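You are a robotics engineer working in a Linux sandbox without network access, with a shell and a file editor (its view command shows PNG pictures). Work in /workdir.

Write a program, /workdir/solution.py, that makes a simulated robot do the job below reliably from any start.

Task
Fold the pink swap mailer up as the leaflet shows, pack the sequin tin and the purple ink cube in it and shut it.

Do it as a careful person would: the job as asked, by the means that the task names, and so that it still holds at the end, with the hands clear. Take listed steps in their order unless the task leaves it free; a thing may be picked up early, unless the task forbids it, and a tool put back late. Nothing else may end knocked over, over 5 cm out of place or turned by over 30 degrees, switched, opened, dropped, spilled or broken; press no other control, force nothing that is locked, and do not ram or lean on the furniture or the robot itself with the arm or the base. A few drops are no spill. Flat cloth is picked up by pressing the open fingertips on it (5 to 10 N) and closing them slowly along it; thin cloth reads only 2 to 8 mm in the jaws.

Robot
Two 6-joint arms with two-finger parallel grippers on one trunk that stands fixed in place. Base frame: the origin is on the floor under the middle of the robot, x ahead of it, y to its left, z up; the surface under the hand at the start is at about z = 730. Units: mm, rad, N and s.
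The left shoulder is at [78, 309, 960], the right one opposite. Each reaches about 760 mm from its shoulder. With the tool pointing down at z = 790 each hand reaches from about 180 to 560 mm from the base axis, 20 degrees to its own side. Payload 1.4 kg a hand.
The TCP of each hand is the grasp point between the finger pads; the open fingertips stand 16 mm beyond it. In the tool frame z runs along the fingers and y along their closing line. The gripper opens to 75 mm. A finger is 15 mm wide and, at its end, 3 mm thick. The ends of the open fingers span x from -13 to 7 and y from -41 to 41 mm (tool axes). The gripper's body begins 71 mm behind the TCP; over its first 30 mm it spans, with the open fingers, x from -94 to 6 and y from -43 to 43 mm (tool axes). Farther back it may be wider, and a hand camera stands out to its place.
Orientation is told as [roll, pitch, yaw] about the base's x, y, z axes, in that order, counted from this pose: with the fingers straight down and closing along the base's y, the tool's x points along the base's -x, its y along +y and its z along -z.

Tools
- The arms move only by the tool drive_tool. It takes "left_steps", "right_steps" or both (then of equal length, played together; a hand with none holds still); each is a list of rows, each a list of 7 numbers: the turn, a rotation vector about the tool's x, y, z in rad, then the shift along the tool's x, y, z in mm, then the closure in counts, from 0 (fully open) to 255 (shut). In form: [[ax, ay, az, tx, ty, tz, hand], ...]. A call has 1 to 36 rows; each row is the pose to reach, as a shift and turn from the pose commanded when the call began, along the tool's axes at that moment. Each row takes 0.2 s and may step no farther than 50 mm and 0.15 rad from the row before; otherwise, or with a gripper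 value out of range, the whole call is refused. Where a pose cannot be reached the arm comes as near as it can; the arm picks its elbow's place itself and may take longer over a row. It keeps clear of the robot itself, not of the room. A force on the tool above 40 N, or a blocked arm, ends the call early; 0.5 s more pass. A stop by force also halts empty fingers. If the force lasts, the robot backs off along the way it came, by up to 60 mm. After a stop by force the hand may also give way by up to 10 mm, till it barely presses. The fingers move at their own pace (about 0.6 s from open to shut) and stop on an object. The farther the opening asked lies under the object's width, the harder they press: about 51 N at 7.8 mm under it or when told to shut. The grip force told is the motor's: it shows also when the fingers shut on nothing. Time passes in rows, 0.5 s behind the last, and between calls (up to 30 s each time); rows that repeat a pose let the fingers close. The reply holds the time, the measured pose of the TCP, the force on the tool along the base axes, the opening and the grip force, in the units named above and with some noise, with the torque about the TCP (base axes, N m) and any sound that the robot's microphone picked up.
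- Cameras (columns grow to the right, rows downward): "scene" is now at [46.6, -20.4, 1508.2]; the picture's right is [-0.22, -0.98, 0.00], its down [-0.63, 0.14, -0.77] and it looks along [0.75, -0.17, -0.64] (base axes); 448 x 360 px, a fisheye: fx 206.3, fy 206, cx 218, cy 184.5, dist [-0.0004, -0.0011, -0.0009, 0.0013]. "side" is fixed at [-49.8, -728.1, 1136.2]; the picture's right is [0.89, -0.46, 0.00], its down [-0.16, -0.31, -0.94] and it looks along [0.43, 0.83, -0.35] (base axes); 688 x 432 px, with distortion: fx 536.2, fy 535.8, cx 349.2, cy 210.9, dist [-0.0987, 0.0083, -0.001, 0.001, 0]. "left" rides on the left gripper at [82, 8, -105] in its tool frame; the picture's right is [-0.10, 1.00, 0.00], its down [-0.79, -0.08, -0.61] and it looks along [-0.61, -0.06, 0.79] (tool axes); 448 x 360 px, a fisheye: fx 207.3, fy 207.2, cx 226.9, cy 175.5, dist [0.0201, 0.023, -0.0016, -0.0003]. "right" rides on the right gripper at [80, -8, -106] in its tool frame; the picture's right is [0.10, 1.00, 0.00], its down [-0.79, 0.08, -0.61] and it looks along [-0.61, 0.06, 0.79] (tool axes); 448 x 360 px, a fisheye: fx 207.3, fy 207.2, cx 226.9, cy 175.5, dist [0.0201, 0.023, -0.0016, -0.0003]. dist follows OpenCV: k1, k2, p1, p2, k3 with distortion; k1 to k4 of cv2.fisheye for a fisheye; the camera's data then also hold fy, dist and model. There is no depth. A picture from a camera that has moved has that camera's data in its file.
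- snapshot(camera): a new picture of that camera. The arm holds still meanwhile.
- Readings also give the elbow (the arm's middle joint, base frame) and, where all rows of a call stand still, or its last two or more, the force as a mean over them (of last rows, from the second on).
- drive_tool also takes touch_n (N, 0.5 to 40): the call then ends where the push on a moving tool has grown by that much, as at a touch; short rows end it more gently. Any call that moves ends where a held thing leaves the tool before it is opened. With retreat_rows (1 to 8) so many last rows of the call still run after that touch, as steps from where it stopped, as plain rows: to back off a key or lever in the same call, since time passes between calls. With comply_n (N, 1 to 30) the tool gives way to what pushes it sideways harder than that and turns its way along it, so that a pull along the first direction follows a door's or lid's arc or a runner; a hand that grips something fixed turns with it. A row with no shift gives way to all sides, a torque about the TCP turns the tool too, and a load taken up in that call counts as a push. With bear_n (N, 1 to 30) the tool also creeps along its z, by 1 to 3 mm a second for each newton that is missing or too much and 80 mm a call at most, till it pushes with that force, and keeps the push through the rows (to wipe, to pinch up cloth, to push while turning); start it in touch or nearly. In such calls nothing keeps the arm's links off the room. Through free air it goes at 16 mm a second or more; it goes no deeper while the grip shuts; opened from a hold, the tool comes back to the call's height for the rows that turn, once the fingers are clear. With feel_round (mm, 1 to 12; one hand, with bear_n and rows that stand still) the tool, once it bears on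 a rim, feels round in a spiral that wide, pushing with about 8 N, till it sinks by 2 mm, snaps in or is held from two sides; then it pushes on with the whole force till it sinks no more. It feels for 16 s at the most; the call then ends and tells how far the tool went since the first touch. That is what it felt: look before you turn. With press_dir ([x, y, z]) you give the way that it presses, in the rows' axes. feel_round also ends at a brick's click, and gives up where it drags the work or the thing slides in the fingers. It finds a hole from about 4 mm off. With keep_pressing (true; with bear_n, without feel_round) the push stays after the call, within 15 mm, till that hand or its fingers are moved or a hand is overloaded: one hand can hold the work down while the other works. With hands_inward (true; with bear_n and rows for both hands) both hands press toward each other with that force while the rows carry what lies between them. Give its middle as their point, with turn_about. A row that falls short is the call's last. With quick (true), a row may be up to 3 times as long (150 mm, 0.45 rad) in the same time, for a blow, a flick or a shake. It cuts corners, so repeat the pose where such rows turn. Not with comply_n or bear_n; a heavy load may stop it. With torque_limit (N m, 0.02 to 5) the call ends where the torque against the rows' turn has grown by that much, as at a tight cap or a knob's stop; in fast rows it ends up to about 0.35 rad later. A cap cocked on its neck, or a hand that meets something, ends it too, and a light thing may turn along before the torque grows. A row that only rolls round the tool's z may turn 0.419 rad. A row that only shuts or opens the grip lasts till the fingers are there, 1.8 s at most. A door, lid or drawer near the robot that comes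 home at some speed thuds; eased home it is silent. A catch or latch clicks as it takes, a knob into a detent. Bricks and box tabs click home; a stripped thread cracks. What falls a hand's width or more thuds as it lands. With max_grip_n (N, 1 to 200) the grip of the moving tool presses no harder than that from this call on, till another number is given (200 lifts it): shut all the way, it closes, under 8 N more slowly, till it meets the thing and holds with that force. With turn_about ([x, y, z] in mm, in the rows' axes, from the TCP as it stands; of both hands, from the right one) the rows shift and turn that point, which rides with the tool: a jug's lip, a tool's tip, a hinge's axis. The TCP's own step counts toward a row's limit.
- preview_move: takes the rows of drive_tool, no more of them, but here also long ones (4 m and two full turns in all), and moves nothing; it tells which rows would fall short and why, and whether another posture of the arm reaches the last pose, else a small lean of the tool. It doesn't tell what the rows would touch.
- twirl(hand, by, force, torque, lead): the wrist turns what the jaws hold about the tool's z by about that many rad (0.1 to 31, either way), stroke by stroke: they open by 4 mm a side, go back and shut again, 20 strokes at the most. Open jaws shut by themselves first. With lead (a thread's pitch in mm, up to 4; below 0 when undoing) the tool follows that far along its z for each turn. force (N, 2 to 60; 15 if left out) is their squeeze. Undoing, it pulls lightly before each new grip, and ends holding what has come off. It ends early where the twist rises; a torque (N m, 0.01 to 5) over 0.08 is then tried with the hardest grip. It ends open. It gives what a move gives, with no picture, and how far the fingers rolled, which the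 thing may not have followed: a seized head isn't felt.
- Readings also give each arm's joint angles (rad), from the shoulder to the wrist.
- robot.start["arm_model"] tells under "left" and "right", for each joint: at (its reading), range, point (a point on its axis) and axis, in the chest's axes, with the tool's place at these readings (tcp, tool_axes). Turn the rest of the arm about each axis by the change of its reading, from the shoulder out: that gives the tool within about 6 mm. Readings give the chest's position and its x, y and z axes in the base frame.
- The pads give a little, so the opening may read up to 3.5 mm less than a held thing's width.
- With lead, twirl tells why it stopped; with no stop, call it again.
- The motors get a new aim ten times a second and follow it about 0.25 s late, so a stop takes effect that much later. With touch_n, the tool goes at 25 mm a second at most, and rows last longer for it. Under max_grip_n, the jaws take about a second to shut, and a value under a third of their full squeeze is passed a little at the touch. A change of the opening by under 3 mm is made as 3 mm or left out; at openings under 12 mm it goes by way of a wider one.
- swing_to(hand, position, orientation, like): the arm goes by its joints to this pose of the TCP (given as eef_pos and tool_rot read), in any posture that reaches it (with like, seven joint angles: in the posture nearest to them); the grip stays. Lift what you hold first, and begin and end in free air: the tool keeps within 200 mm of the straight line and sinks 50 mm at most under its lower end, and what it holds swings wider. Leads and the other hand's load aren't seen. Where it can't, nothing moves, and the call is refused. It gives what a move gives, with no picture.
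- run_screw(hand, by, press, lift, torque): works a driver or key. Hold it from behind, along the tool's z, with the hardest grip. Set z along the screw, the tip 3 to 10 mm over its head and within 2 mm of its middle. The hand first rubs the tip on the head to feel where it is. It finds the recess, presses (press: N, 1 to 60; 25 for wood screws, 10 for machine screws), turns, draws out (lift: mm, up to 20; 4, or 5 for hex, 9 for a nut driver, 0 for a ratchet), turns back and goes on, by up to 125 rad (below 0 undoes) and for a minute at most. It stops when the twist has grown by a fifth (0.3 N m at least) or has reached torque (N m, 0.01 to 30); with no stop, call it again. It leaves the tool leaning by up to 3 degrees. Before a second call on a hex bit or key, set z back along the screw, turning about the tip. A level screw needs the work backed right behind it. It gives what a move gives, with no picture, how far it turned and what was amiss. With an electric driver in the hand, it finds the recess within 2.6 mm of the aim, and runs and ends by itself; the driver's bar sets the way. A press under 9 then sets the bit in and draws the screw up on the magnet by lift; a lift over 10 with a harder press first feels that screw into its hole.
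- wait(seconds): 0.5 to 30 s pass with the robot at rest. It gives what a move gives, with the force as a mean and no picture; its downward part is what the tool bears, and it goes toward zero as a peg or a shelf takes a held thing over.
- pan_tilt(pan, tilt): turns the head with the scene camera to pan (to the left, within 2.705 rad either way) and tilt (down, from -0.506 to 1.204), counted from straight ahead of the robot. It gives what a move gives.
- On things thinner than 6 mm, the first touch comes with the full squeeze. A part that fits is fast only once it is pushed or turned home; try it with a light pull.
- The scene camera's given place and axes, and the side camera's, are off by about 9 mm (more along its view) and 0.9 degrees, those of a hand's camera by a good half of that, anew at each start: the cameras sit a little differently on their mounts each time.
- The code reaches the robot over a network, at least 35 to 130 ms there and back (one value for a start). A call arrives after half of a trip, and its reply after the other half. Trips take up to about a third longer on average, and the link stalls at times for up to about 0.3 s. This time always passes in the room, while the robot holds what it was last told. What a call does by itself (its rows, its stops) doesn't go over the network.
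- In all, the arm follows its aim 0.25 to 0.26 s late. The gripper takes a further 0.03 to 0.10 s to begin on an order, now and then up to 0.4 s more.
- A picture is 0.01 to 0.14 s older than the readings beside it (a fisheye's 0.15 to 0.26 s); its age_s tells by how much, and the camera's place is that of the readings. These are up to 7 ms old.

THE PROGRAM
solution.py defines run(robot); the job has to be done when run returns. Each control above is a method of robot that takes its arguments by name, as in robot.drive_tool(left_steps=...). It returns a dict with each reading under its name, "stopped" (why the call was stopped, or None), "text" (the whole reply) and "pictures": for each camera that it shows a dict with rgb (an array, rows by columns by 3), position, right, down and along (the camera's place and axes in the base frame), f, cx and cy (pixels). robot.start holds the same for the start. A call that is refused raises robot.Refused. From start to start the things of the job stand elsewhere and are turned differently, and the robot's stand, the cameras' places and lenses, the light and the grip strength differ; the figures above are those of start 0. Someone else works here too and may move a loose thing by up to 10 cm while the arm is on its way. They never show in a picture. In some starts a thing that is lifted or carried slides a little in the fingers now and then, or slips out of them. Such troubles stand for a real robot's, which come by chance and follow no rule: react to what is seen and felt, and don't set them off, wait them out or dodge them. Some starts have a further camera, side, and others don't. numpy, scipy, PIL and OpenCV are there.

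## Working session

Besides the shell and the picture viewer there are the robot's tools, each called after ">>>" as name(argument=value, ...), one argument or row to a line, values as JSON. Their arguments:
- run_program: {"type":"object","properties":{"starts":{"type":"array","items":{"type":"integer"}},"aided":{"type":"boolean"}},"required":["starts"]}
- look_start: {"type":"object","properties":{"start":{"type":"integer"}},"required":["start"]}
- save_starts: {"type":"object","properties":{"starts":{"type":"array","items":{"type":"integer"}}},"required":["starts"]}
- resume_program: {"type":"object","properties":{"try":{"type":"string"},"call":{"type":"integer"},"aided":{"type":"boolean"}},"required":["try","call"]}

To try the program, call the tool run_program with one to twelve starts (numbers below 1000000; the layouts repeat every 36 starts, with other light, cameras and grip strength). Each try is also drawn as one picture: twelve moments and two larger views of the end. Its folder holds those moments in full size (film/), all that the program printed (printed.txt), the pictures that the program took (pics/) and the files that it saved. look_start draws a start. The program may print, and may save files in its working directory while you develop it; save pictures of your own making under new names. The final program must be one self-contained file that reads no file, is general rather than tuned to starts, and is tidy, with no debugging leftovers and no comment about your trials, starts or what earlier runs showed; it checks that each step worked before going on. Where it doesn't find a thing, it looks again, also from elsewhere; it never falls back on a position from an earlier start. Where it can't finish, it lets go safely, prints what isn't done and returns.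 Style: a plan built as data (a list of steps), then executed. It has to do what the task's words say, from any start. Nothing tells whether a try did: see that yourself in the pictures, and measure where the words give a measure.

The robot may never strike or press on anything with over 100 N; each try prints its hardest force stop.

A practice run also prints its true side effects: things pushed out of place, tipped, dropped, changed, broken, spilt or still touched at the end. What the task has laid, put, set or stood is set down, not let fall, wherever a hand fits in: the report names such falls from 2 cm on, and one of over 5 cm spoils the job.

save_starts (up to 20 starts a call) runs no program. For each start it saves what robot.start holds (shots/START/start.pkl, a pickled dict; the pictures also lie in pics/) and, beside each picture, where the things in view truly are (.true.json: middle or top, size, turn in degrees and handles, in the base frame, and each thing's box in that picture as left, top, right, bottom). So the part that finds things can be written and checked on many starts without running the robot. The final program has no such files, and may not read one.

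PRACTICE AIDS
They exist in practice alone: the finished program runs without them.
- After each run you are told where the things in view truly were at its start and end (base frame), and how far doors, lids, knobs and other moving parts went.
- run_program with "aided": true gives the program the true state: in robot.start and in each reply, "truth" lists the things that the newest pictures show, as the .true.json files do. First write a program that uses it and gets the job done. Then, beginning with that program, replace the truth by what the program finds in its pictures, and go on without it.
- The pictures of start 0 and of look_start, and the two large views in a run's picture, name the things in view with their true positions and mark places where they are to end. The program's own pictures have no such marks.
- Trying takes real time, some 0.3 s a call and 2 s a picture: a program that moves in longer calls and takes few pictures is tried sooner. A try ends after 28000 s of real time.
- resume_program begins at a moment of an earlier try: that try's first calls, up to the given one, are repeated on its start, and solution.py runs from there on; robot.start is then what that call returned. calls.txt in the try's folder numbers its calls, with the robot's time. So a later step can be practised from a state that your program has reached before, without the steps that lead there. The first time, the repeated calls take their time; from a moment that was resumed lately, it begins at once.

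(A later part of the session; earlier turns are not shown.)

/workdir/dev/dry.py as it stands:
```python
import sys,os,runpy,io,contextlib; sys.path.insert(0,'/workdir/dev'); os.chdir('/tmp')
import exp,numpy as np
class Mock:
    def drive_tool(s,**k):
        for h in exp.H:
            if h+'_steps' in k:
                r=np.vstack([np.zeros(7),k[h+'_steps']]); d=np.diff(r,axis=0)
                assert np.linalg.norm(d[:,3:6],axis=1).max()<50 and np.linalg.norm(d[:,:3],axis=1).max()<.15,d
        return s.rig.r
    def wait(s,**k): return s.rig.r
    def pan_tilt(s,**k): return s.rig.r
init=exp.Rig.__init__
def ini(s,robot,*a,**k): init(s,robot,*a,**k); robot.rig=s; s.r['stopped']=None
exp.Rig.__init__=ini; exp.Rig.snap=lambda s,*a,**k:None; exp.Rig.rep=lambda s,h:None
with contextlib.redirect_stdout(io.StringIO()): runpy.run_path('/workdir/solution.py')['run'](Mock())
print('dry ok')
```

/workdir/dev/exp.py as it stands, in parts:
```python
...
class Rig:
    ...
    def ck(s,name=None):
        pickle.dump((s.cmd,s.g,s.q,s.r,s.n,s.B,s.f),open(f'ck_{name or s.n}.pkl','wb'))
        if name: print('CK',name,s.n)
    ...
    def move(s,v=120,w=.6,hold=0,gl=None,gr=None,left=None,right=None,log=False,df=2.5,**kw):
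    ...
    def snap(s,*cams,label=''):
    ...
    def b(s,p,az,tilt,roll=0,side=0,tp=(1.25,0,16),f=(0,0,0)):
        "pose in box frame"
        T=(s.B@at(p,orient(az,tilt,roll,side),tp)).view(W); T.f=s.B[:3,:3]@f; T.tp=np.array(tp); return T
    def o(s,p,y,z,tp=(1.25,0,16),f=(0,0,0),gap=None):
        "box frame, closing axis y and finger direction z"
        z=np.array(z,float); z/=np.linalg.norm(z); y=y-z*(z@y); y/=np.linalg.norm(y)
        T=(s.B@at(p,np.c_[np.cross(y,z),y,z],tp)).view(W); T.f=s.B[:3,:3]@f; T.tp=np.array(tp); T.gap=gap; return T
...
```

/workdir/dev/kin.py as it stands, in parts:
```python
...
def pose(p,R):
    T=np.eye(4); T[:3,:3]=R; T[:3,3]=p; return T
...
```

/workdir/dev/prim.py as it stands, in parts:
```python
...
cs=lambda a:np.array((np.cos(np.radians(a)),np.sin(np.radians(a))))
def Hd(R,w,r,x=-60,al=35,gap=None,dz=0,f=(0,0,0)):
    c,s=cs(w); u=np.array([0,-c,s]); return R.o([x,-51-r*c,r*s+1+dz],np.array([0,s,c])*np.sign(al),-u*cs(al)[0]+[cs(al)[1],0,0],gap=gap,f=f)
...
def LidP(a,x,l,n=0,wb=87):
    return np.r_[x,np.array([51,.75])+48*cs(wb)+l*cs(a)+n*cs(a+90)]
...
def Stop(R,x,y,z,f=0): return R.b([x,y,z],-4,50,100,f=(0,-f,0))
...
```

View /workdir/dev/sheet.jpg

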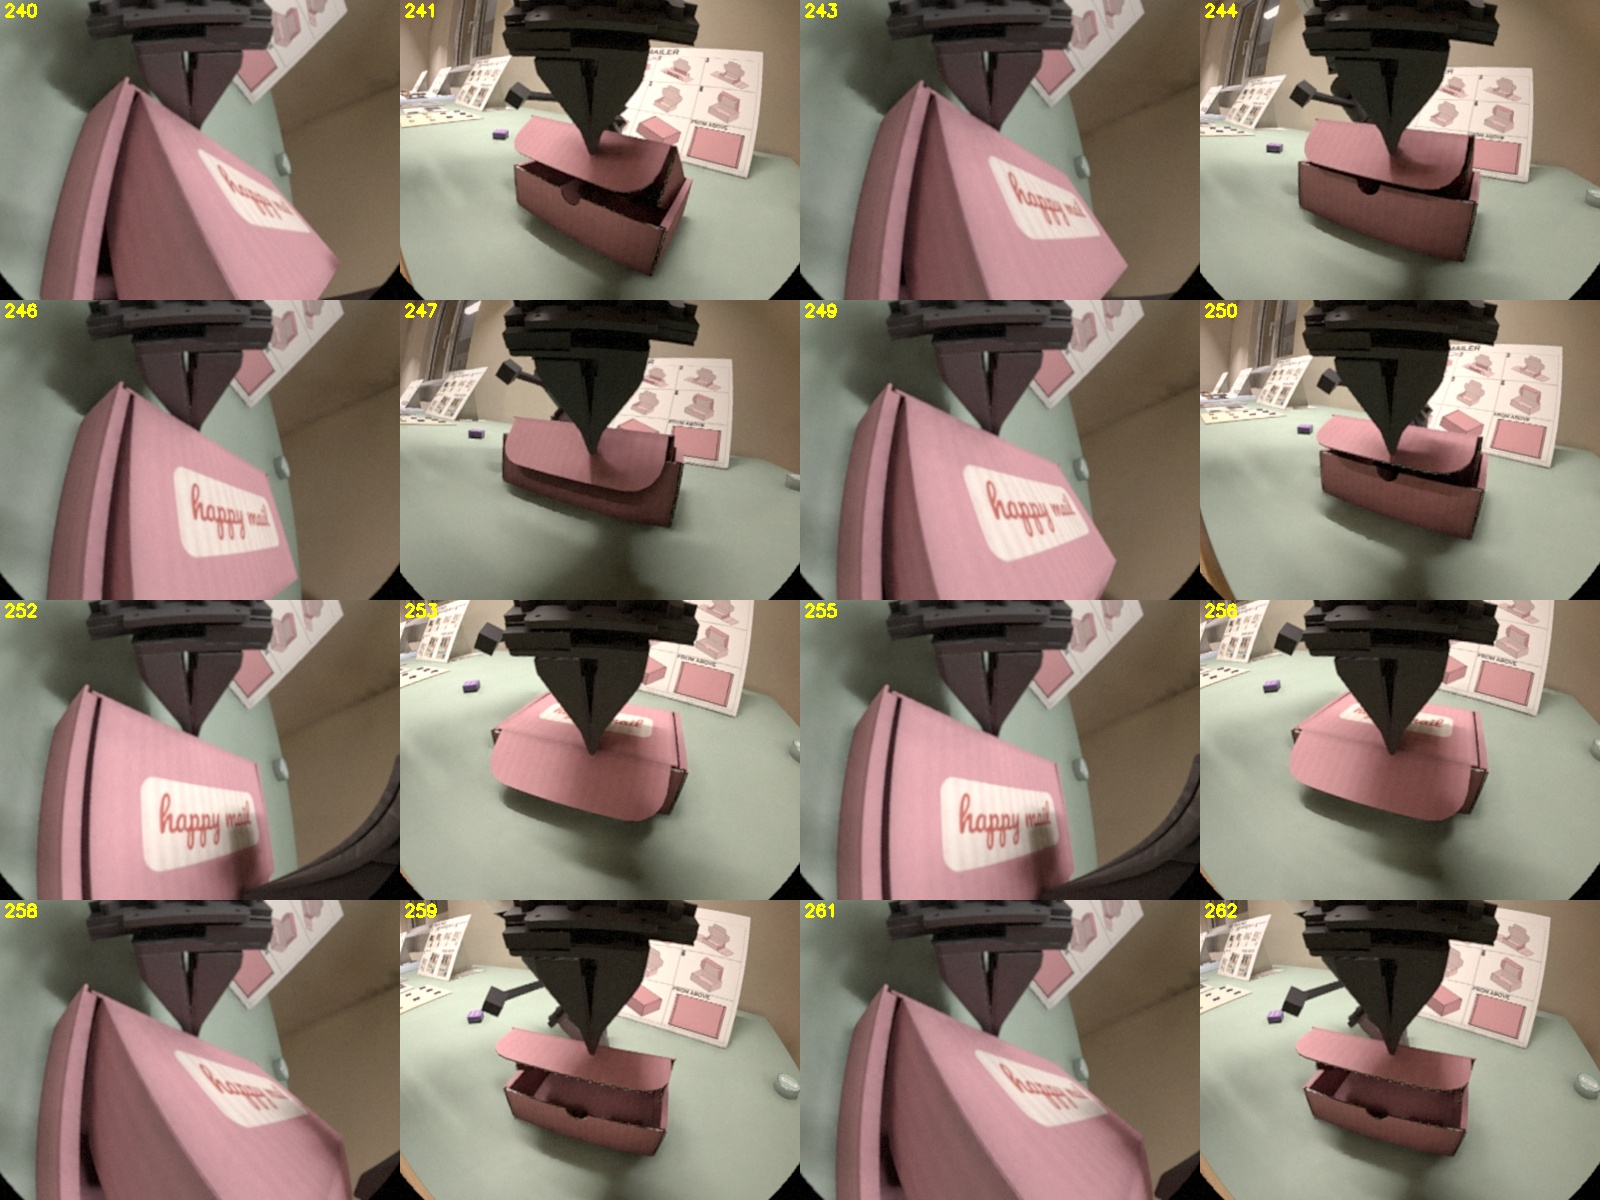

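```bash
cd /workdir && cat >> dev/prim.py <<'E'
def St(R,l,t,r,gap,psi=None,x=25,al=35,M=0,wb=89):
    "straddle the tuck crease: front tip on the tuck; psi = backward lean of the fingers"
    a=wb+l; psi=a-90 if psi is None else psi
    p=LidP(a,x,99.5,wb=wb)+np.r_[0,r*cs(a+t)-cs(a+t+90)]
    return R.o(p,np.r_[0,cs(psi+180)],np.r_[-cs(al)[1],-cs(psi+90)*cs(al)[0]],tp=(6.5,gap/2,16),gap=gap,f=np.r_[0,-M/r*cs(a)])
E
cat > solution.py <<'E'
import sys; sys.path.insert(0,'/workdir/dev')
from prim import *
def run(robot):
    R=Rig(robot,8,('054_start8',234)); B=R.B
    def see(*c): R.snap(*(c or H)); R.B=B
    R.move(left=[Hd(R,89,80,x=-90,al=45,gap=30),Hd(R,89,34,x=-50,al=45,gap=30)],right=[St(R,10,30,60,40,0,x=50),St(R,10,25,36,40,0)]); R.move(gl=255,hold=3)
    R.move(left=Hd(R,89,34,x=-50,al=45,f=(0,0,-3)))
    R.move(right=[St(R,10,42,33,40,0),St(R,5,65,33,40,0,M=40),St(R,0,90,33,40,M=75)],v=40,log=True); see('right')
    R.move(right=[St(R,0,105,33,38,M=85),St(R,0,120,33,31,M=90),St(R,0,140,33,24,M=80)],v=40,log=True); see('right')
    R.move(right=[St(R,0,160,33,14,M=40),St(R,0,178,33,2)],v=30,max_grip_n=12,hold=3,log=True); R.wait(10); see('right')
    R.move(right=[St(R,5,90,36,46,0),St(R,5,60,50,46,0)],v=40); see('right')
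    R.move(left=[Hd(R,89,34,x=-50,al=45),Hd(R,89,34,x=-50,al=45,gap=30),Hd(R,89,80,x=-110,al=45,gap=30)]); R.snap('right'); B=R.B
    R.move(left=[R.b([-170,40,70],5,48,90),Stop(R,-130,80,40),Stop(R,20,75,30),Stop(R,20,60,30)],gl=255)
    R.move(right=[St(R,5,100,45,55,0),St(R,25,100,32,42,0),St(R,45,105,25,37,5),St(R,60,112,25,34,20)],v=50,log=True); see()
    R.move(right=[St(R,71,112,25,34,31)],v=30,log=True); see()
    R.move(right=[St(R,74,80,22,42,40),St(R,80,55,25,48,65)],v=30,log=True); see()
    R.move(right=[St(R,60,45,35,48,55)],left=[Stop(R,0,75,30)],v=30,log=True); see()
    P=lambda z,f=0:R.b([10,-32,z],110,25,f=(0,0,-f))
    R.move(right=[P(130)],gr=255)
    R.move(right=[P(53),P(52,4)],v=50,log=True); see('right')
    R.move(right=[P(52,12)],v=50,log=True); see('right')
    R.move(right=[P(52),P(120)],v=50); R.wait(30); see('right')
E
python3 dev/dry.py
```

```text
dry okNEAR line 16 [ 95. 209.   5.  56.  91.]
```

```bash
cd /workdir && cat >> dev/prim.py <<'E'
def Sr(R,l,gap,psi,d=30,x=25,al=35,F=0,wb=89):
    return R.o(LidP(wb+l,x,99.5-d,-1,wb=wb),np.r_[0,cs(psi+180)],np.r_[-cs(al)[1],-cs(psi+90)*cs(al)[0]],tp=(6.5,-gap/2,16),gap=gap,f=(0,0,-F))
E
python3 - <<'E'
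s=open('solution.py').read().split('\n')
s=s[:15]+["    R.move(right=[Sr(R,72,62,18,F=.7),Sr(R,88,66,18,F=1)],v=30,log=True); see()",
"    R.move(right=[Sr(R,91,66,18,d=20,F=4)],left=[Stop(R,0,75,30)],v=30,log=True); see('right')",
"    R.move(right=[Sr(R,91,66,18,d=20,F=12)],v=30,log=True); see('right')",
"    R.move(right=[Sr(R,91,66,18,d=20),Sr(R,40,66,18)],v=50); see('right'); R.wait(30); see('right')"]
open('solution.py','w').write('\n'.join(s)+'\n')
E
python3 dev/dry.py
```

```text
dry ok
```

>>> resume_program(
  try="054_start8",
  call=234,
  aided=true,
)

```text
start 8: the program ran to its end; ended at 467 s after 32 calls; force stops 0; side effects: none; picture: runs/055_start8/film.png
truly, at the start (base frame, mm): pink swap mailer middle [347.0, 42.0, 731.0], turned -96.0 degrees; sequin tin middle [397.0, -184.0, 739.0], turned -117.0 degrees; pink swap mailer inside top [351.0, 42.0, 732.0], turned -96.0 degrees; purple ink cube middle [545.0, 195.0, 739.0], turned 31.0 degrees; pink swap mailer right inner wall middle [331.0, -114.0, 731.0], turned to -0.0 degrees (shut 90.0, open 0.0); pink swap mailer right wall top middle [334.0, -88.0, 731.0], turned to -0.0 degrees (shut 90.0, open 0.0); pink swap mailer right outer wall middle [336.0, -62.0, 731.0], turned to -0.0 degrees (shut 90.0, open 0.0); pink swap mailer left inner wall middle [363.0, 198.0, 731.0], turned to -0.0 degrees (shut 90.0, open 0.0); pink swap mailer left wall top middle [360.0, 173.0, 731.0], turned to -0.0 degrees (shut 90.0, open 0.0); pink swap mailer right front ear middle [264.0, -50.0, 731.0], turned to -0.0 degrees (shut 90.0, open 0.0); pink swap mailer left outer wall middle [357.0, 147.0, 731.0], turned to -0.0 degrees (shut 90.0, open 0.0); pink swap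 mailer left front ear middle [284.0, 149.0, 731.0], turned to -0.0 degrees (shut 90.0, open 0.0); pink swap mailer right back ear middle [410.0, -65.0, 731.0], turned to 0.0 degrees (shut 90.0, open 0.0); pink swap mailer left back ear middle [430.0, 134.0, 731.0], turned to 0.0 degrees (shut 90.0, open 0.0); pink swap mailer front wall middle [273.0, 50.0, 731.0], turned to 0.0 degrees (shut 90.0, open 0.0); pink swap mailer right lid wing middle [488.0, -63.0, 731.0], turned to 0.0 degrees (shut 90.0, open 0.0)
truly, at the end (base frame, mm): pink swap mailer middle [242.0, 68.0, 731.0], turned -160.0 degrees; sequin tin middle [561.0, -282.0, 739.0], turned -117.0 degrees; pink swap mailer inside top [243.0, 64.0, 732.0], turned -160.0 degrees; purple ink cube middle [499.0, 342.0, 739.0], turned 42.0 degrees; pink swap mailer left lid wing middle [316.0, 72.0, 826.0], turned to 94.9 degrees (shut 90.0, open 0.0); pink swap mailer lid middle [255.0, 31.0, 828.0], turned to 10.8 degrees (shut 90.0, open 0.0); pink swap mailer left wall top middle [316.0, 95.0, 779.0], turned to 89.1 degrees (shut 90.0, open 0.0); pink swap mailer back wall middle [259.0, 21.0, 755.0], turned to 91.2 degrees (shut 90.0, open 0.0); pink swap mailer left outer wall middle [318.0, 96.0, 755.0], turned to 89.4 degrees (shut 90.0, open 0.0); pink swap mailer left inner wall middle [313.0, 94.0, 756.0], turned to 90.0 degrees (shut 90.0, open 0.0); pink swap mailer tuck flap middle [246.0, 56.0, 889.0], turned to 41.6 degrees (shut 90.0, open 0.0); pink swap mailer right lid wing middle [183.0, 23.0, 826.0], turned to 94.8 degrees (shut 90.0, open 0.0); pink swap mailer front wall middle [224.0, 116.0, 755.0], turned to 90.6 degrees (shut 90.0, open 0.0); pink swap mailer right wall top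 middle [168.0, 41.0, 779.0], turned to 87.0 degrees (shut 90.0, open 0.0); pink swap mailer right inner wall middle [170.0, 42.0, 756.0], turned to 92.2 degrees (shut 90.0, open 0.0); pink swap mailer right outer wall middle [166.0, 40.0, 755.0], turned to 89.4 degrees (shut 90.0, open 0.0)
truly, parts that move: pink swap mailer right inner wall turns from 90 (shut) to 0 (open) degrees: -0 at the start, -0 to 92.2 on the way, 92.2 at the end; pink swap mailer right wall top turns from 90 (shut) to 0 (open) degrees: -0 at the start, -0 to 87 on the way, 87 at the end; pink swap mailer right outer wall turns from 90 (shut) to 0 (open) degrees: -0 at the start, -0 to 89.4 on the way, 89.4 at the end; pink swap mailer left inner wall turns from 90 (shut) to 0 (open) degrees: -0 at the start, -0 to 90 on the way, 90 at the end; pink swap mailer left wall top turns from 90 (shut) to 0 (open) degrees: -0 at the start, -0 to 89.1 on the way, 89.1 at the end; pink swap mailer right front ear turns from 90 (shut) to 0 (open) degrees: -0 at the start, -0 to 89.4 on the way, 89.4 at the end; pink swap mailer left outer wall turns from 90 (shut) to 0 (open) degrees: -0 at the start, -0 to 89.4 on the way, 89.4 at the end; pink swap mailer left front ear turns from 90 (shut) to 0 (open) degrees: -0 at the start, -0 to -0 on the way, -0 at the end
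  r aim [ 25.   20.6 149.8] dev [ 3.4 -3.  -4.3] [-0.4 -1.  -0.2] F [-0.  -1.   0.8] gap 40.0
239  ([416.0, -1.0, 731.0], -90.0, 0) BW=90 FW=88 L=18 LIW=90 LLW=94 LOW=89 LWT=89 RIW=92 RLW=94 ROW=89 RWT=87 TF=42
  r aim [ 25.   31.2 124. ] dev [ 1.8 -9.1 14.7] [-1.7  0.3 -0.5] F [ 1.9 -3.   7.7] gap 24.5
241  ([416.0, -1.0, 731.0], -90.0, 0) BW=88 FW=88 L=21 LIW=90 LLW=94 LOW=89 LWT=89 RIW=92 RLW=94 ROW=89 RWT=87 TF=39
  r aim [ 25.   50.8 115.3] dev [ 0.1 -0.7 -0.6] [-0.4 -0.1 -0.2] F [ 0.2 -0.7  0.7] gap 2.0
244  ([416.0, -1.0, 731.0], -90.0, 0) BW=89 FW=88 L=10 LLW=94 LOW=89 LWT=89 RIW=92 RLW=94 ROW=89 RWT=87 TF=39
246  ([416.0, -1.0, 733.0], -90.0, 2) BW=91 FW=90 L=12 LIW=90 LLW=94 LOW=89 LWT=89 RIW=92 RLW=94 ROW=89 RWT=87 TF=34
248  ([409.0, 0.0, 731.0], -93.0, 0) BW=90 FW=90 L=11 LIW=90 LLW=94 LOW=89 LWT=89 RIW=92 RLW=94 ROW=89 RWT=87 TF=34
  r aim [ 25.  -38.3  75.5] dev [-1.9  3.   2.7] [ 0.1  0.4 -0.2] F [-1.   1.   0.7] gap 34.2
252  ([326.0, 19.0, 731.0], -120.0, 0) BW=91 FW=90 L=19 LIW=90 LLW=94 LOW=89 LWT=89 RBE=89 RIW=92 RLW=94 ROW=89 RWT=87 TF=41
  r aim [ 25.  -41.8  57.8] dev [-4.8  5.6  8.1] [ 1.   1.5 -0.3] F [-1.   1.3  0.6] gap 34.2
255  ([325.0, 19.0, 731.0], -120.0, 0) BW=91 FW=90 L=33 LLW=94 LOW=89 LWT=89 RBE=89 RIW=92 RLW=94 ROW=89 RWT=87 TF=41
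  r aim [ 25.  -17.5  53.4] dev [ 3.4 -3.7 -3.1] [-0.9 -0.7 -0.2] F [ 0.2 -1.1  0.4] gap 64.8
258  ([242.0, 68.0, 731.0], -160.0, 0) BW=91 FW=90 L=10 LLW=94 LOW=89 LWT=89 RBE=89 RIW=92 RLW=94 ROW=89 RWT=87 TF=41
  l aim [-0. 75. 30.] dev [1.  0.4 0.9] [ 0.1  0.4 -0.3] F [-0.  -3.2  0.5] gap 0.0
  r aim [ 25.  -27.7  49.7] dev [ 16.1 -15.4 -19.1] [-4.2 -3.3 -0.4] F [ 0.6  0.8 -0.3] gap 64.8
260  ([242.0, 68.0, 731.0], -160.0, 0) BW=91 FW=90 L=10 LLW=94 LOW=89 LWT=89 RIW=92 RLW=94 ROW=89 RWT=87 TF=41
  r aim [ 25.  -27.7  49.7] dev [ 37.7 -37.4 -40.6] [-9.5 -7.5 -1.6] F [1.2 1.2 9.3] gap 64.5
262  ([242.0, 68.0, 731.0], -160.0, 0) BW=91 FW=90 L=10 LLW=94 LOW=89 LWT=89 RIW=92 RLW=94 ROW=89 RWT=87 TF=41
264  ([242.0, 68.0, 731.0], -160.0, 0) BW=91 FW=90 L=10 LLW=94 LOW=89 LWT=89 RIW=92 RLW=94 ROW=89 RWT=87 TF=41
266  ([242.0, 68.0, 731.0], -160.0, 0) BW=91 FW=90 L=10 LLW=94 LOW=89 LWT=89 RIW=92 RLW=94 ROW=89 RWT=87 TF=41
```

View /workdir/dev/sheet.jpg

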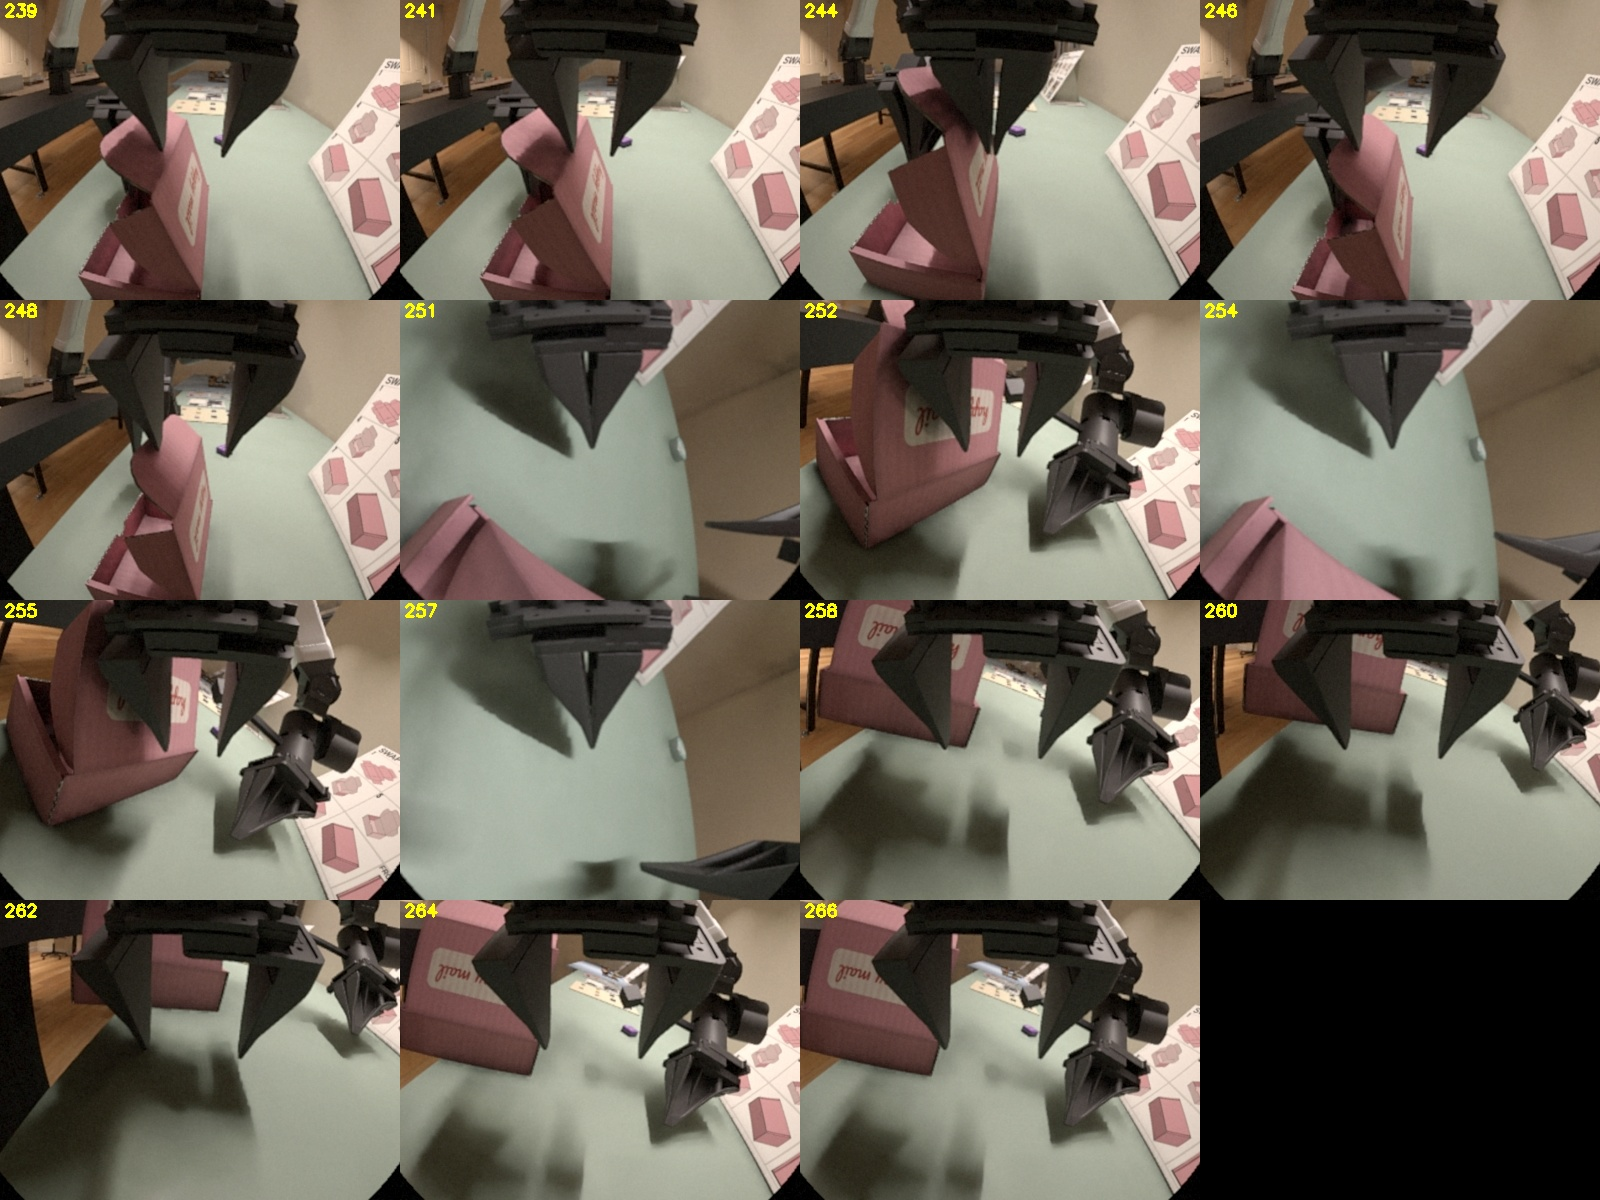

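```bash
cd /workdir; cat runs/053_start8/solution.py; grep -n "^2[012]" runs/053_start8/printed.txt | cut -c1-170
```

```text
import sys; sys.path.insert(0,'/workdir/dev')
from prim import *
def run(robot):
    R=Rig(robot,8,('052_start8',194)); R.B=boxT(dict(yaw=-90,centre=[420,0,0]))
    R.move(right=[Side(R,1,78.5,5,0,3,0,y=0,f=(0,-3)),Side(R,1,78.5,5,0,3,0,y=0)],left=[R.b([-130,-30,150],60,25)]*2)
    R.move(right=[Side(R,1,78.5,8,0,30,0,y=0),Side(R,1,78.5,70,0,30,0,y=-35)],v=60); R.snap(*H)
    wing(R,'right'); wing(R,'left'); R.ck('wings')
    def TG(a,t,gap,r=14,f=(0,0,0)): return R.o(LidP(a,0,99.5)+np.r_[0,r*cs(a+t)],np.r_[0,cs(a+t+90)],np.r_[-.45,-cs(a+t)],gap=gap,f=f)
    R.move(left=[R.b([-170,-20,130],20,40)]); B=R.B
    R.move(right=[TG(90,0,40,60),TG(90,0,40)]); R.move(right=[TG(90,0,0)],hold=3)
    R.move(right=[TG(90-t/6,t,0,f=(0,-.5,-2)) for t in (20,45,70,90)],hold=10,log=True); R.snap(*H); R.B=B
    R.move(right=[TG(85,70,0),TG(88,55,0),TG(88,55,30),TG(88,55,30,70)]); R.snap(*H); R.ck('tuck')
2:202  ([426.0, 0.0, 734.0], -89.0, 3) BW=89 FW=89 L=4 LIW=90 LOW=89 LWT=89 RFE=89 RIW=92 ROW=89 RWT=87
5:205  ([425.0, -1.0, 738.0], -89.0, 7) BW=89 L=9 LBE=89 LIW=90 LWT=89 RFE=89 RIW=92 RLW=162 ROW=89 RWT=87
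6:209  ([427.0, -1.0, 731.0], -89.0, 0) BW=89 FW=89 L=7 LBE=89 LIW=90 LOW=89 LWT=89 RFE=89 RIW=92 RLW=94 ROW=89 RWT=87
7:213  ([427.0, -1.0, 736.0], -89.0, 5) BW=89 FW=89 L=6 LIW=90 LOW=89 LWT=89 RIW=92 RLW=94 ROW=89 RWT=87
10:216  ([427.0, 0.0, 735.0], -90.0, 5) BW=89 L=6 LFE=89 LIW=90 LLW=162 LOW=89 LWT=89 RBE=89 RIW=92 RLW=94 RWT=86
11:220  ([428.0, -1.0, 731.0], -89.0, 0) BW=89 FW=89 L=7 LIW=90 LLW=95 LOW=89 LWT=89 RIW=92 RLW=94 ROW=89 RWT=86
14:226  ([433.0, -1.0, 754.0], -90.0, 27) BW=89 FW=89 L=22 LIW=90 LLW=95 LOW=89 LWT=89 RFE=89 RIW=92 RLW=94 ROW=89 RWT=86 TF=79
15:229  ([461.0, 1.0, 731.0], -89.0, 0) BW=89 FW=89 L=10 LIW=90 LLW=95 LOW=89 LWT=89 RFE=89 RIW=92 RLW=94 ROW=89 RWT=87 TF=42
```

```bash
cd /workdir && cat >> dev/prim.py <<'E'
def TG(R,l,t,gap,r=20,k=0,x=15,al=35,wb=89):
    a=wb+l; F=k*((20+.75*t)*.86+(20-.75*l)*.92*(l<-3)+15*cs(l)[1])/99.5
    return R.o(LidP(a,x,99.5,wb=wb)+np.r_[0,r*cs(a+t)],np.r_[0,cs(a+t+90)],np.r_[-cs(al)[1],-cs(a+t)*cs(al)[0]],gap=gap,f=np.r_[0,F*cs(a-90)])
E
cat > solution.py <<'E'
import sys; sys.path.insert(0,'/workdir/dev')
from prim import *
def run(robot):
    R=Rig(robot,8,('053_start8',220)); B=R.B
    def see(*c): R.snap(*(c or H)); R.B=B
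    R.move(left=[R.b([-170,-20,130],20,40)])
    R.move(left=[Hd(R,89,80,x=-100,al=45,gap=30),Hd(R,89,32,x=-55,al=45,gap=30)],right=[TG(R,7,0,40,60,x=45),TG(R,7,0,40)])
    R.move(left=[Hd(R,89,32,x=-55,al=45,gap=0)],right=[TG(R,7,0,0)],hold=3)
    P=[TG(R,l,t,0,k=1) for l,t in ((0,20),(-10,50),(-20,80),(-30,110),(-40,130),(-45,145))]
    R.move(right=P,left=[Hd(R,89,32,x=-55,al=45,f=(0,-1,-3))]*6,hold=3,log=True); R.wait(10); see()
    R.move(right=[TG(R,-20,110,0),TG(R,15,85,0),TG(R,15,85,24),TG(R,15,85,24,60,x=45)],left=[Hd(R,89,32,x=-55,al=45)]*4); see()
    R.ck('tuck')
E
python3 dev/dry.py
```

```text
Traceback (most recent call last):
  File "/workdir/dev/dry.py", line 15, in <module>
    with contextlib.redirect_stdout(io.StringIO()): runpy.run_path('/workdir/solution.py')['run'](Mock())
                                                    ~~~~~~~~~~~~~~~~~~~~~~~~~~~~~~~~~~~~~~~~~~~~~^^^^^^^^
  File "/workdir/solution.py", line 10, in run
    R.move(right=P,left=[Hd(R,89,32,x=-55,al=45,f=(0,-1,-3))]*6,hold=3,log=True); R.wait(10); see()
    ~~~~~~^^^^^^^^^^^^^^^^^^^^^^^^^^^^^^^^^^^^^^^^^^^^^^^^^^^^^^^^^^^^^^^^^^^^^^
  File "/workdir/dev/exp.py", line 50, in move
    s.q[h]=s.ik(h,lerp(P[i],P[i+1],k/n),s.q[h])
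           ~~~~^^^^^^^^^^^^^^^^^^^^^^^^^^^^^^^^
  File "/workdir/dev/exp.py", line 36, in ik
    if e>.5: raise RuntimeError(f'no ik {h} {T[:3,3]} {q} {e}')
             ^^^^^^^^^^^^^^^^^^^^^^^^^^^^^^^^^^^^^^^^^^^^^^^^^^
RuntimeError: no ik right [511.69 -22.7  854.43] [ 0.64  0.97  2.23 -1.54  1.59 -1.54] 30.97522531527128
```

```bash
cd /workdir/dev && cat > /tmp/t.py <<'E'
import sys; sys.path.insert(0,'/workdir/dev')
from prim import *
R=Rig(None,8,('053_start8',220))
for al in (0,20,35,50,65,80):
  for l in (-30,-45,-60):
    print(al,l,[ (d,round(float(aik('right',TG(R,l,d-l,0,al=al))[1]),2)) for d in (0,30,60,70,80,90,100,110,120)])
E
python3 /tmp/t.py
```

```text
0 -30 [(0, -0.79), (30, 0.63), (60, 0.86), (70, 0.77), (80, 0.59), (90, 0.18), (100, -0.17), (110, -0.41), (120, -0.55)]
0 -45 [(0, -0.89), (30, 0.53), (60, 0.89), (70, 0.79), (80, 0.58), (90, 0.2), (100, -0.13), (110, -0.35), (120, -0.47)]
0 -60 [(0, -0.96), (30, 0.46), (60, 0.9), (70, 0.82), (80, 0.56), (90, 0.2), (100, -0.1), (110, -0.3), (120, -0.39)]
20 -30 [(0, -0.43), (30, 1.01), (60, 0.84), (70, 0.68), (80, 0.33), (90, -0.0), (100, -0.27), (110, -0.47), (120, -0.6)]
20 -45 [(0, -0.53), (30, 0.97), (60, 0.83), (70, 0.66), (80, 0.32), (90, 0.01), (100, -0.24), (110, -0.42), (120, -0.53)]
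20 -60 [(0, -0.6), (30, 0.92), (60, 0.82), (70, 0.63), (80, 0.3), (90, 0.02), (100, -0.22), (110, -0.38), (120, -0.47)]
35 -30 [(0, -0.01), (30, 0.95), (60, 0.78), (70, 0.52), (80, 0.2), (90, -0.08), (100, -0.32), (110, -0.49), (120, -0.6)]
35 -45 [(0, -0.29), (30, 0.93), (60, 0.77), (70, 0.51), (80, 0.21), (90, -0.06), (100, -0.28), (110, -0.44), (120, -0.54)]
35 -60 [(0, -0.35), (30, 0.92), (60, 0.76), (70, 0.48), (80, 0.19), (90, -0.06), (100, -0.26), (110, -0.4), (120, -0.49)]
50 -30 [(0, 0.51), (30, 0.91), (60, 0.71), (70, 0.42), (80, 0.15), (90, -0.1), (100, -0.3), (110, -0.45), (120, -0.56)]
50 -45 [(0, 0.32), (30, 0.9), (60, 0.7), (70, 0.42), (80, 0.16), (90, -0.07), (100, -0.26), (110, -0.4), (120, -0.5)]
50 -60 [(0, 0.14), (30, 0.89), (60, 0.68), (70, 0.4), (80, 0.15), (90, -0.07), (100, -0.24), (110, -0.37), (120, -0.45)]
65 -30 [(0, 0.47), (30, 0.61), (60, 0.61), (70, 0.37), (80, 0.15), (90, -0.05), (100, -0.21), (110, -0.35), (120, -0.45)]
65 -45 [(0, 0.46), (30, 0.6), (60, 0.61), (70, 0.38), (80, 0.17), (90, -0.02), (100, -0.17), (110, -0.3), (120, -0.39)]
65 -60 [(0, 0.46), (30, 0.59), (60, 0.6), (70, 0.38), (80, 0.17), (90, -0.01), (100, -0.15), (110, -0.27), (120, -0.35)]
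80 -30 [(0, 0.24), (30, 0.33), (60, 0.39), (70, 0.33), (80, 0.18), (90, 0.06), (100, -0.06), (110, -0.15), (120, -0.22)]
80 -45 [(0, 0.23), (30, 0.32), (60, 0.38), (70, 0.35), (80, 0.21), (90, 0.09), (100, -0.02), (110, -0.1), (120, -0.17)]
80 -60 [(0, 0.23), (30, 0.31), (60, 0.37), (70, 0.36), (80, 0.23), (90, 0.11), (100, 0.01), (110, -0.07), (120, -0.13)]
```

```bash
cd /workdir && cat > solution.py <<'E'
import sys; sys.path.insert(0,'/workdir/dev')
from prim import *
def run(robot):
    R=Rig(robot,8,('053_start8',220)); B=R.B
    def see(*c): R.snap(*(c or H)); R.B=B
    R.move(left=[R.b([-170,-20,130],20,40)])
    R.move(left=[Hd(R,89,80,x=-100,al=45,gap=30),Hd(R,89,32,x=-55,al=45,gap=30)],right=[TG(R,7,0,40,60,x=45),TG(R,7,0,40)])
    R.move(left=[Hd(R,89,32,x=-55,al=45,gap=0)],right=[TG(R,7,0,0)],hold=3)
    P=[TG(R,l,t,0,k=1) for l,t in ((0,20),(-10,50),(-20,80),(-35,110),(-50,132))]
    R.move(right=P,left=[Hd(R,89,32,x=-55,al=45,f=(0,-1,-3))]*5,hold=3,log=True); R.wait(10); see()
    R.move(right=[TG(R,-25,95,0),TG(R,0,76,0),TG(R,0,76,24),TG(R,0,76,24,60,x=45)],left=[Hd(R,89,32,x=-55,al=45)]*4); see()
    R.ck('tuck')
    R.move(left=[Hd(R,89,32,x=-55,al=45,gap=30),Hd(R,89,80,x=-110,al=45,gap=30)]); R.snap('right'); B=R.B
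    R.move(left=[R.b([-170,40,70],5,48,90),Stop(R,-130,80,40)],gl=255)
    l=R.ang.get('L',-10)
    R.move(right=[St(R,l,30,70,70,20),St(R,l,30,40,70,5),St(R,l,60,32,65,0)]); see('right')
    R.ck('over')
E
python3 dev/dry.py
```

```text
dry ok
```

>>> resume_program(
  try="053_start8",
  call=220,
  aided=true,
)

```text
start 8: the program ran to its end; ended at 401 s after 15 calls; force stops 0; side effects: none; picture: runs/056_start8/film.png
truly, at the start (base frame, mm): pink swap mailer middle [347.0, 42.0, 731.0], turned -96.0 degrees; sequin tin middle [397.0, -184.0, 739.0], turned -117.0 degrees; pink swap mailer inside top [351.0, 42.0, 732.0], turned -96.0 degrees; purple ink cube middle [545.0, 195.0, 739.0], turned 31.0 degrees; pink swap mailer right inner wall middle [331.0, -114.0, 731.0], turned to -0.0 degrees (shut 90.0, open 0.0); pink swap mailer right wall top middle [334.0, -88.0, 731.0], turned to -0.0 degrees (shut 90.0, open 0.0); pink swap mailer right outer wall middle [336.0, -62.0, 731.0], turned to -0.0 degrees (shut 90.0, open 0.0); pink swap mailer left inner wall middle [363.0, 198.0, 731.0], turned to -0.0 degrees (shut 90.0, open 0.0); pink swap mailer left wall top middle [360.0, 173.0, 731.0], turned to -0.0 degrees (shut 90.0, open 0.0); pink swap mailer right front ear middle [264.0, -50.0, 731.0], turned to -0.0 degrees (shut 90.0, open 0.0); pink swap mailer left outer wall middle [357.0, 147.0, 731.0], turned to -0.0 degrees (shut 90.0, open 0.0); pink swap mailer left front ear middle [284.0, 149.0, 731.0], turned to -0.0 degrees (shut 90.0, open 0.0); pink swap mailer right back ear middle [410.0, -65.0, 731.0], turned to 0.0 degrees (shut 90.0, open 0.0); pink swap mailer left back ear middle [430.0, 134.0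, 731.0], turned to 0.0 degrees (shut 90.0, open 0.0); pink swap mailer front wall middle [273.0, 50.0, 731.0], turned to 0.0 degrees (shut 90.0, open 0.0); pink swap mailer right lid wing middle [488.0, -63.0, 731.0], turned to 0.0 degrees (shut 90.0, open 0.0)
truly, at the end (base frame, mm): pink swap mailer middle [429.0, 4.0, 731.0], turned -91.0 degrees; sequin tin middle [561.0, -282.0, 739.0], turned -117.0 degrees; pink swap mailer inside top [433.0, 4.0, 732.0], turned -91.0 degrees; purple ink cube middle [499.0, 342.0, 739.0], turned 42.0 degrees; pink swap mailer tuck flap middle [488.0, 2.0, 885.0], turned to 75.8 degrees (shut 90.0, open 0.0); pink swap mailer lid middle [493.0, 3.0, 827.0], turned to -15.6 degrees (shut 90.0, open 0.0); pink swap mailer right lid wing middle [476.0, -68.0, 834.0], turned to 94.8 degrees (shut 90.0, open 0.0); pink swap mailer left lid wing middle [478.0, 74.0, 834.0], turned to 94.9 degrees (shut 90.0, open 0.0); pink swap mailer left wall top middle [430.0, 83.0, 779.0], turned to 94.3 degrees (shut 90.0, open 0.0); pink swap mailer left outer wall middle [430.0, 85.0, 755.0], turned to 89.4 degrees (shut 90.0, open 0.0); pink swap mailer left inner wall middle [430.0, 80.0, 755.0], turned to 84.9 degrees (shut 90.0, open 0.0); pink swap mailer back wall middle [480.0, 3.0, 755.0], turned to 89.9 degrees (shut 90.0, open 0.0); pink swap mailer right wall top middle [427.0, -75.0, 779.0], turned to 86.9 degrees (shut 90.0, open 0.0); pink swap mailer right inner wall middle [427.0, -72.0, 756.0], turned to 92.2 degrees (shut 90.0, open 0.0); pink swap mailer right outer wall middle [427.0, -77.0, 755.0], turned to 89.4 degrees (shut 90.0, open 0.0); pink swap mailer front wall middle [377.0, 5.0, 755.0], turned to 89.1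 degrees (shut 90.0, open 0.0)
truly, parts that move: pink swap mailer right inner wall turns from 90 (shut) to 0 (open) degrees: -0 at the start, -0 to 92.9 on the way, 92.2 at the end; pink swap mailer right wall top turns from 90 (shut) to 0 (open) degrees: -0 at the start, -0 to 87.8 on the way, 86.9 at the end; pink swap mailer right outer wall turns from 90 (shut) to 0 (open) degrees: -0 at the start, -0 to 89.8 on the way, 89.4 at the end; pink swap mailer left inner wall turns from 90 (shut) to 0 (open) degrees: -0 at the start, -0 to 90 on the way, 84.9 at the end; pink swap mailer left wall top turns from 90 (shut) to 0 (open) degrees: -0 at the start, -0 to 94.3 on the way, 94.3 at the end; pink swap mailer right front ear turns from 90 (shut) to 0 (open) degrees: -0 at the start, -0 to 89.5 on the way, 89.4 at the end; pink swap mailer left outer wall turns from 90 (shut) to 0 (open) degrees: -0 at the start, -0 to 89.4 on the way, 89.4 at the end; pink swap mailer left front ear turns from 90 (shut) to 0 (open) degrees: -0 at the start, -0 to 89.4 on the way, 89.4 at the end
  l aim [-55.  -51.6  33. ] dev [-0.8  2.4  2.5] [ 0.2 -0.3  0.3] F [0.9 0.7 5.2] gap 1.5
  r aim [ 15.  109.4 114.5] dev [-0.  -0.6  4. ] [0.7 0.1 0.6] F [ 0.4 -1.8  0.8] gap 1.0
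227  ([432.0, -1.0, 731.0], -89.0, 0) BW=87 FW=88 L=-42 LBE=89 LFE=89 LIW=84 LLW=94 LOW=89 LWT=94 RBE=89 RIW=92 RLW=94 ROW=89 RWT=87 TF=127
230  ([431.0, -2.0, 731.0], -90.0, 0) BW=89 FW=88 L=-15 LBE=89 LFE=89 LIW=84 LLW=94 LOW=89 LWT=94 RIW=92 RLW=94 ROW=89 RWT=86 TF=75
CK tuck 230
232  ([429.0, 4.0, 731.0], -91.0, 0) BW=89 FW=89 L=-15 LFE=89 LIW=84 LLW=94 LOW=89 LWT=94 RIW=92 RLW=94 ROW=89 RWT=86 TF=75
235  ([429.0, 4.0, 731.0], -91.0, 0) BW=89 FW=89 L=-15 LIW=84 LLW=94 LOW=89 LWT=94 RIW=92 RLW=94 ROW=89 RWT=86 TF=75
CK over 235
```

```bash
cd /workdir && cat > solution.py <<'E'
import sys; sys.path.insert(0,'/workdir/dev')
from prim import *
def run(robot):
    R=Rig(robot,8,('056_start8',230)); B=R.B
    def see(*c): R.snap(*(c or H)); R.B=B
    l=-15
    R.move(right=[St(R,l,30,70,70,20),St(R,l,30,40,70,5),St(R,l,60,32,60,0)])
    R.move(right=[St(R,l,76,32,50,0),St(R,-5,90,32,42,0,M=25),St(R,5,105,32,36,0,M=50)],v=40,log=True); see('right')
    R.ck('strad')
    R.move(right=[St(R,25,105,28,35,0,M=50),St(R,45,105,25,34,5,M=50)],v=40,log=True); see('right')
    R.move(left=[Hd(R,89,32,x=-55,al=45,gap=16),Hd(R,89,70,x=-120,al=45,gap=16)]); see('right')
    R.move(left=[R.b([-170,40,70],5,48,90),Stop(R,-130,80,40),Stop(R,20,75,30),Stop(R,20,59,30)],gl=255)
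    R.move(right=[St(R,60,115,25,33,20,M=60)],left=Stop(R,20,58,30,1.5),v=40,log=True); see()
    R.move(right=[St(R,72,115,25,33,31,M=60)],v=30,log=True); see()
    R.move(right=[Sr(R,73,62,18,F=.7),Sr(R,88,66,18,F=1)],left=[Stop(R,20,60,30)]*2,v=30,log=True); see()
    if R.ang['L']<78: return
    R.move(right=[Sr(R,91,66,18,d=20,F=4)],left=[Stop(R,0,75,30)],v=30,log=True); see('right')
    R.move(right=[Sr(R,91,66,18,d=20,F=12)],v=30,log=True); see('right')
    R.move(right=[Sr(R,91,66,18,d=20),Sr(R,91,66,18,d=20)+pose([0,0,70],np.eye(3))-np.eye(4)],v=50); see('right'); R.wait(30); see('right')
E
python3 dev/dry.py
```

```text
Traceback (most recent call last):
  File "/workdir/dev/dry.py", line 15, in <module>
    with contextlib.redirect_stdout(io.StringIO()): runpy.run_path('/workdir/solution.py')['run'](Mock())
                                                    ~~~~~~~~~~~~~~~~~~~~~~~~~~~~~~~~~~~~~~~~~~~~~^^^^^^^^
  File "/workdir/solution.py", line 16, in run
    if R.ang['L']<78: return
       ~~~~~^^^^^
KeyError: 'L'
```

```bash
cd /workdir && sed -i "s/R.ang\['L'\]<78/R.ang.get('L',90)<70/" solution.py && python3 dev/dry.py
```

```text
dry ok
```

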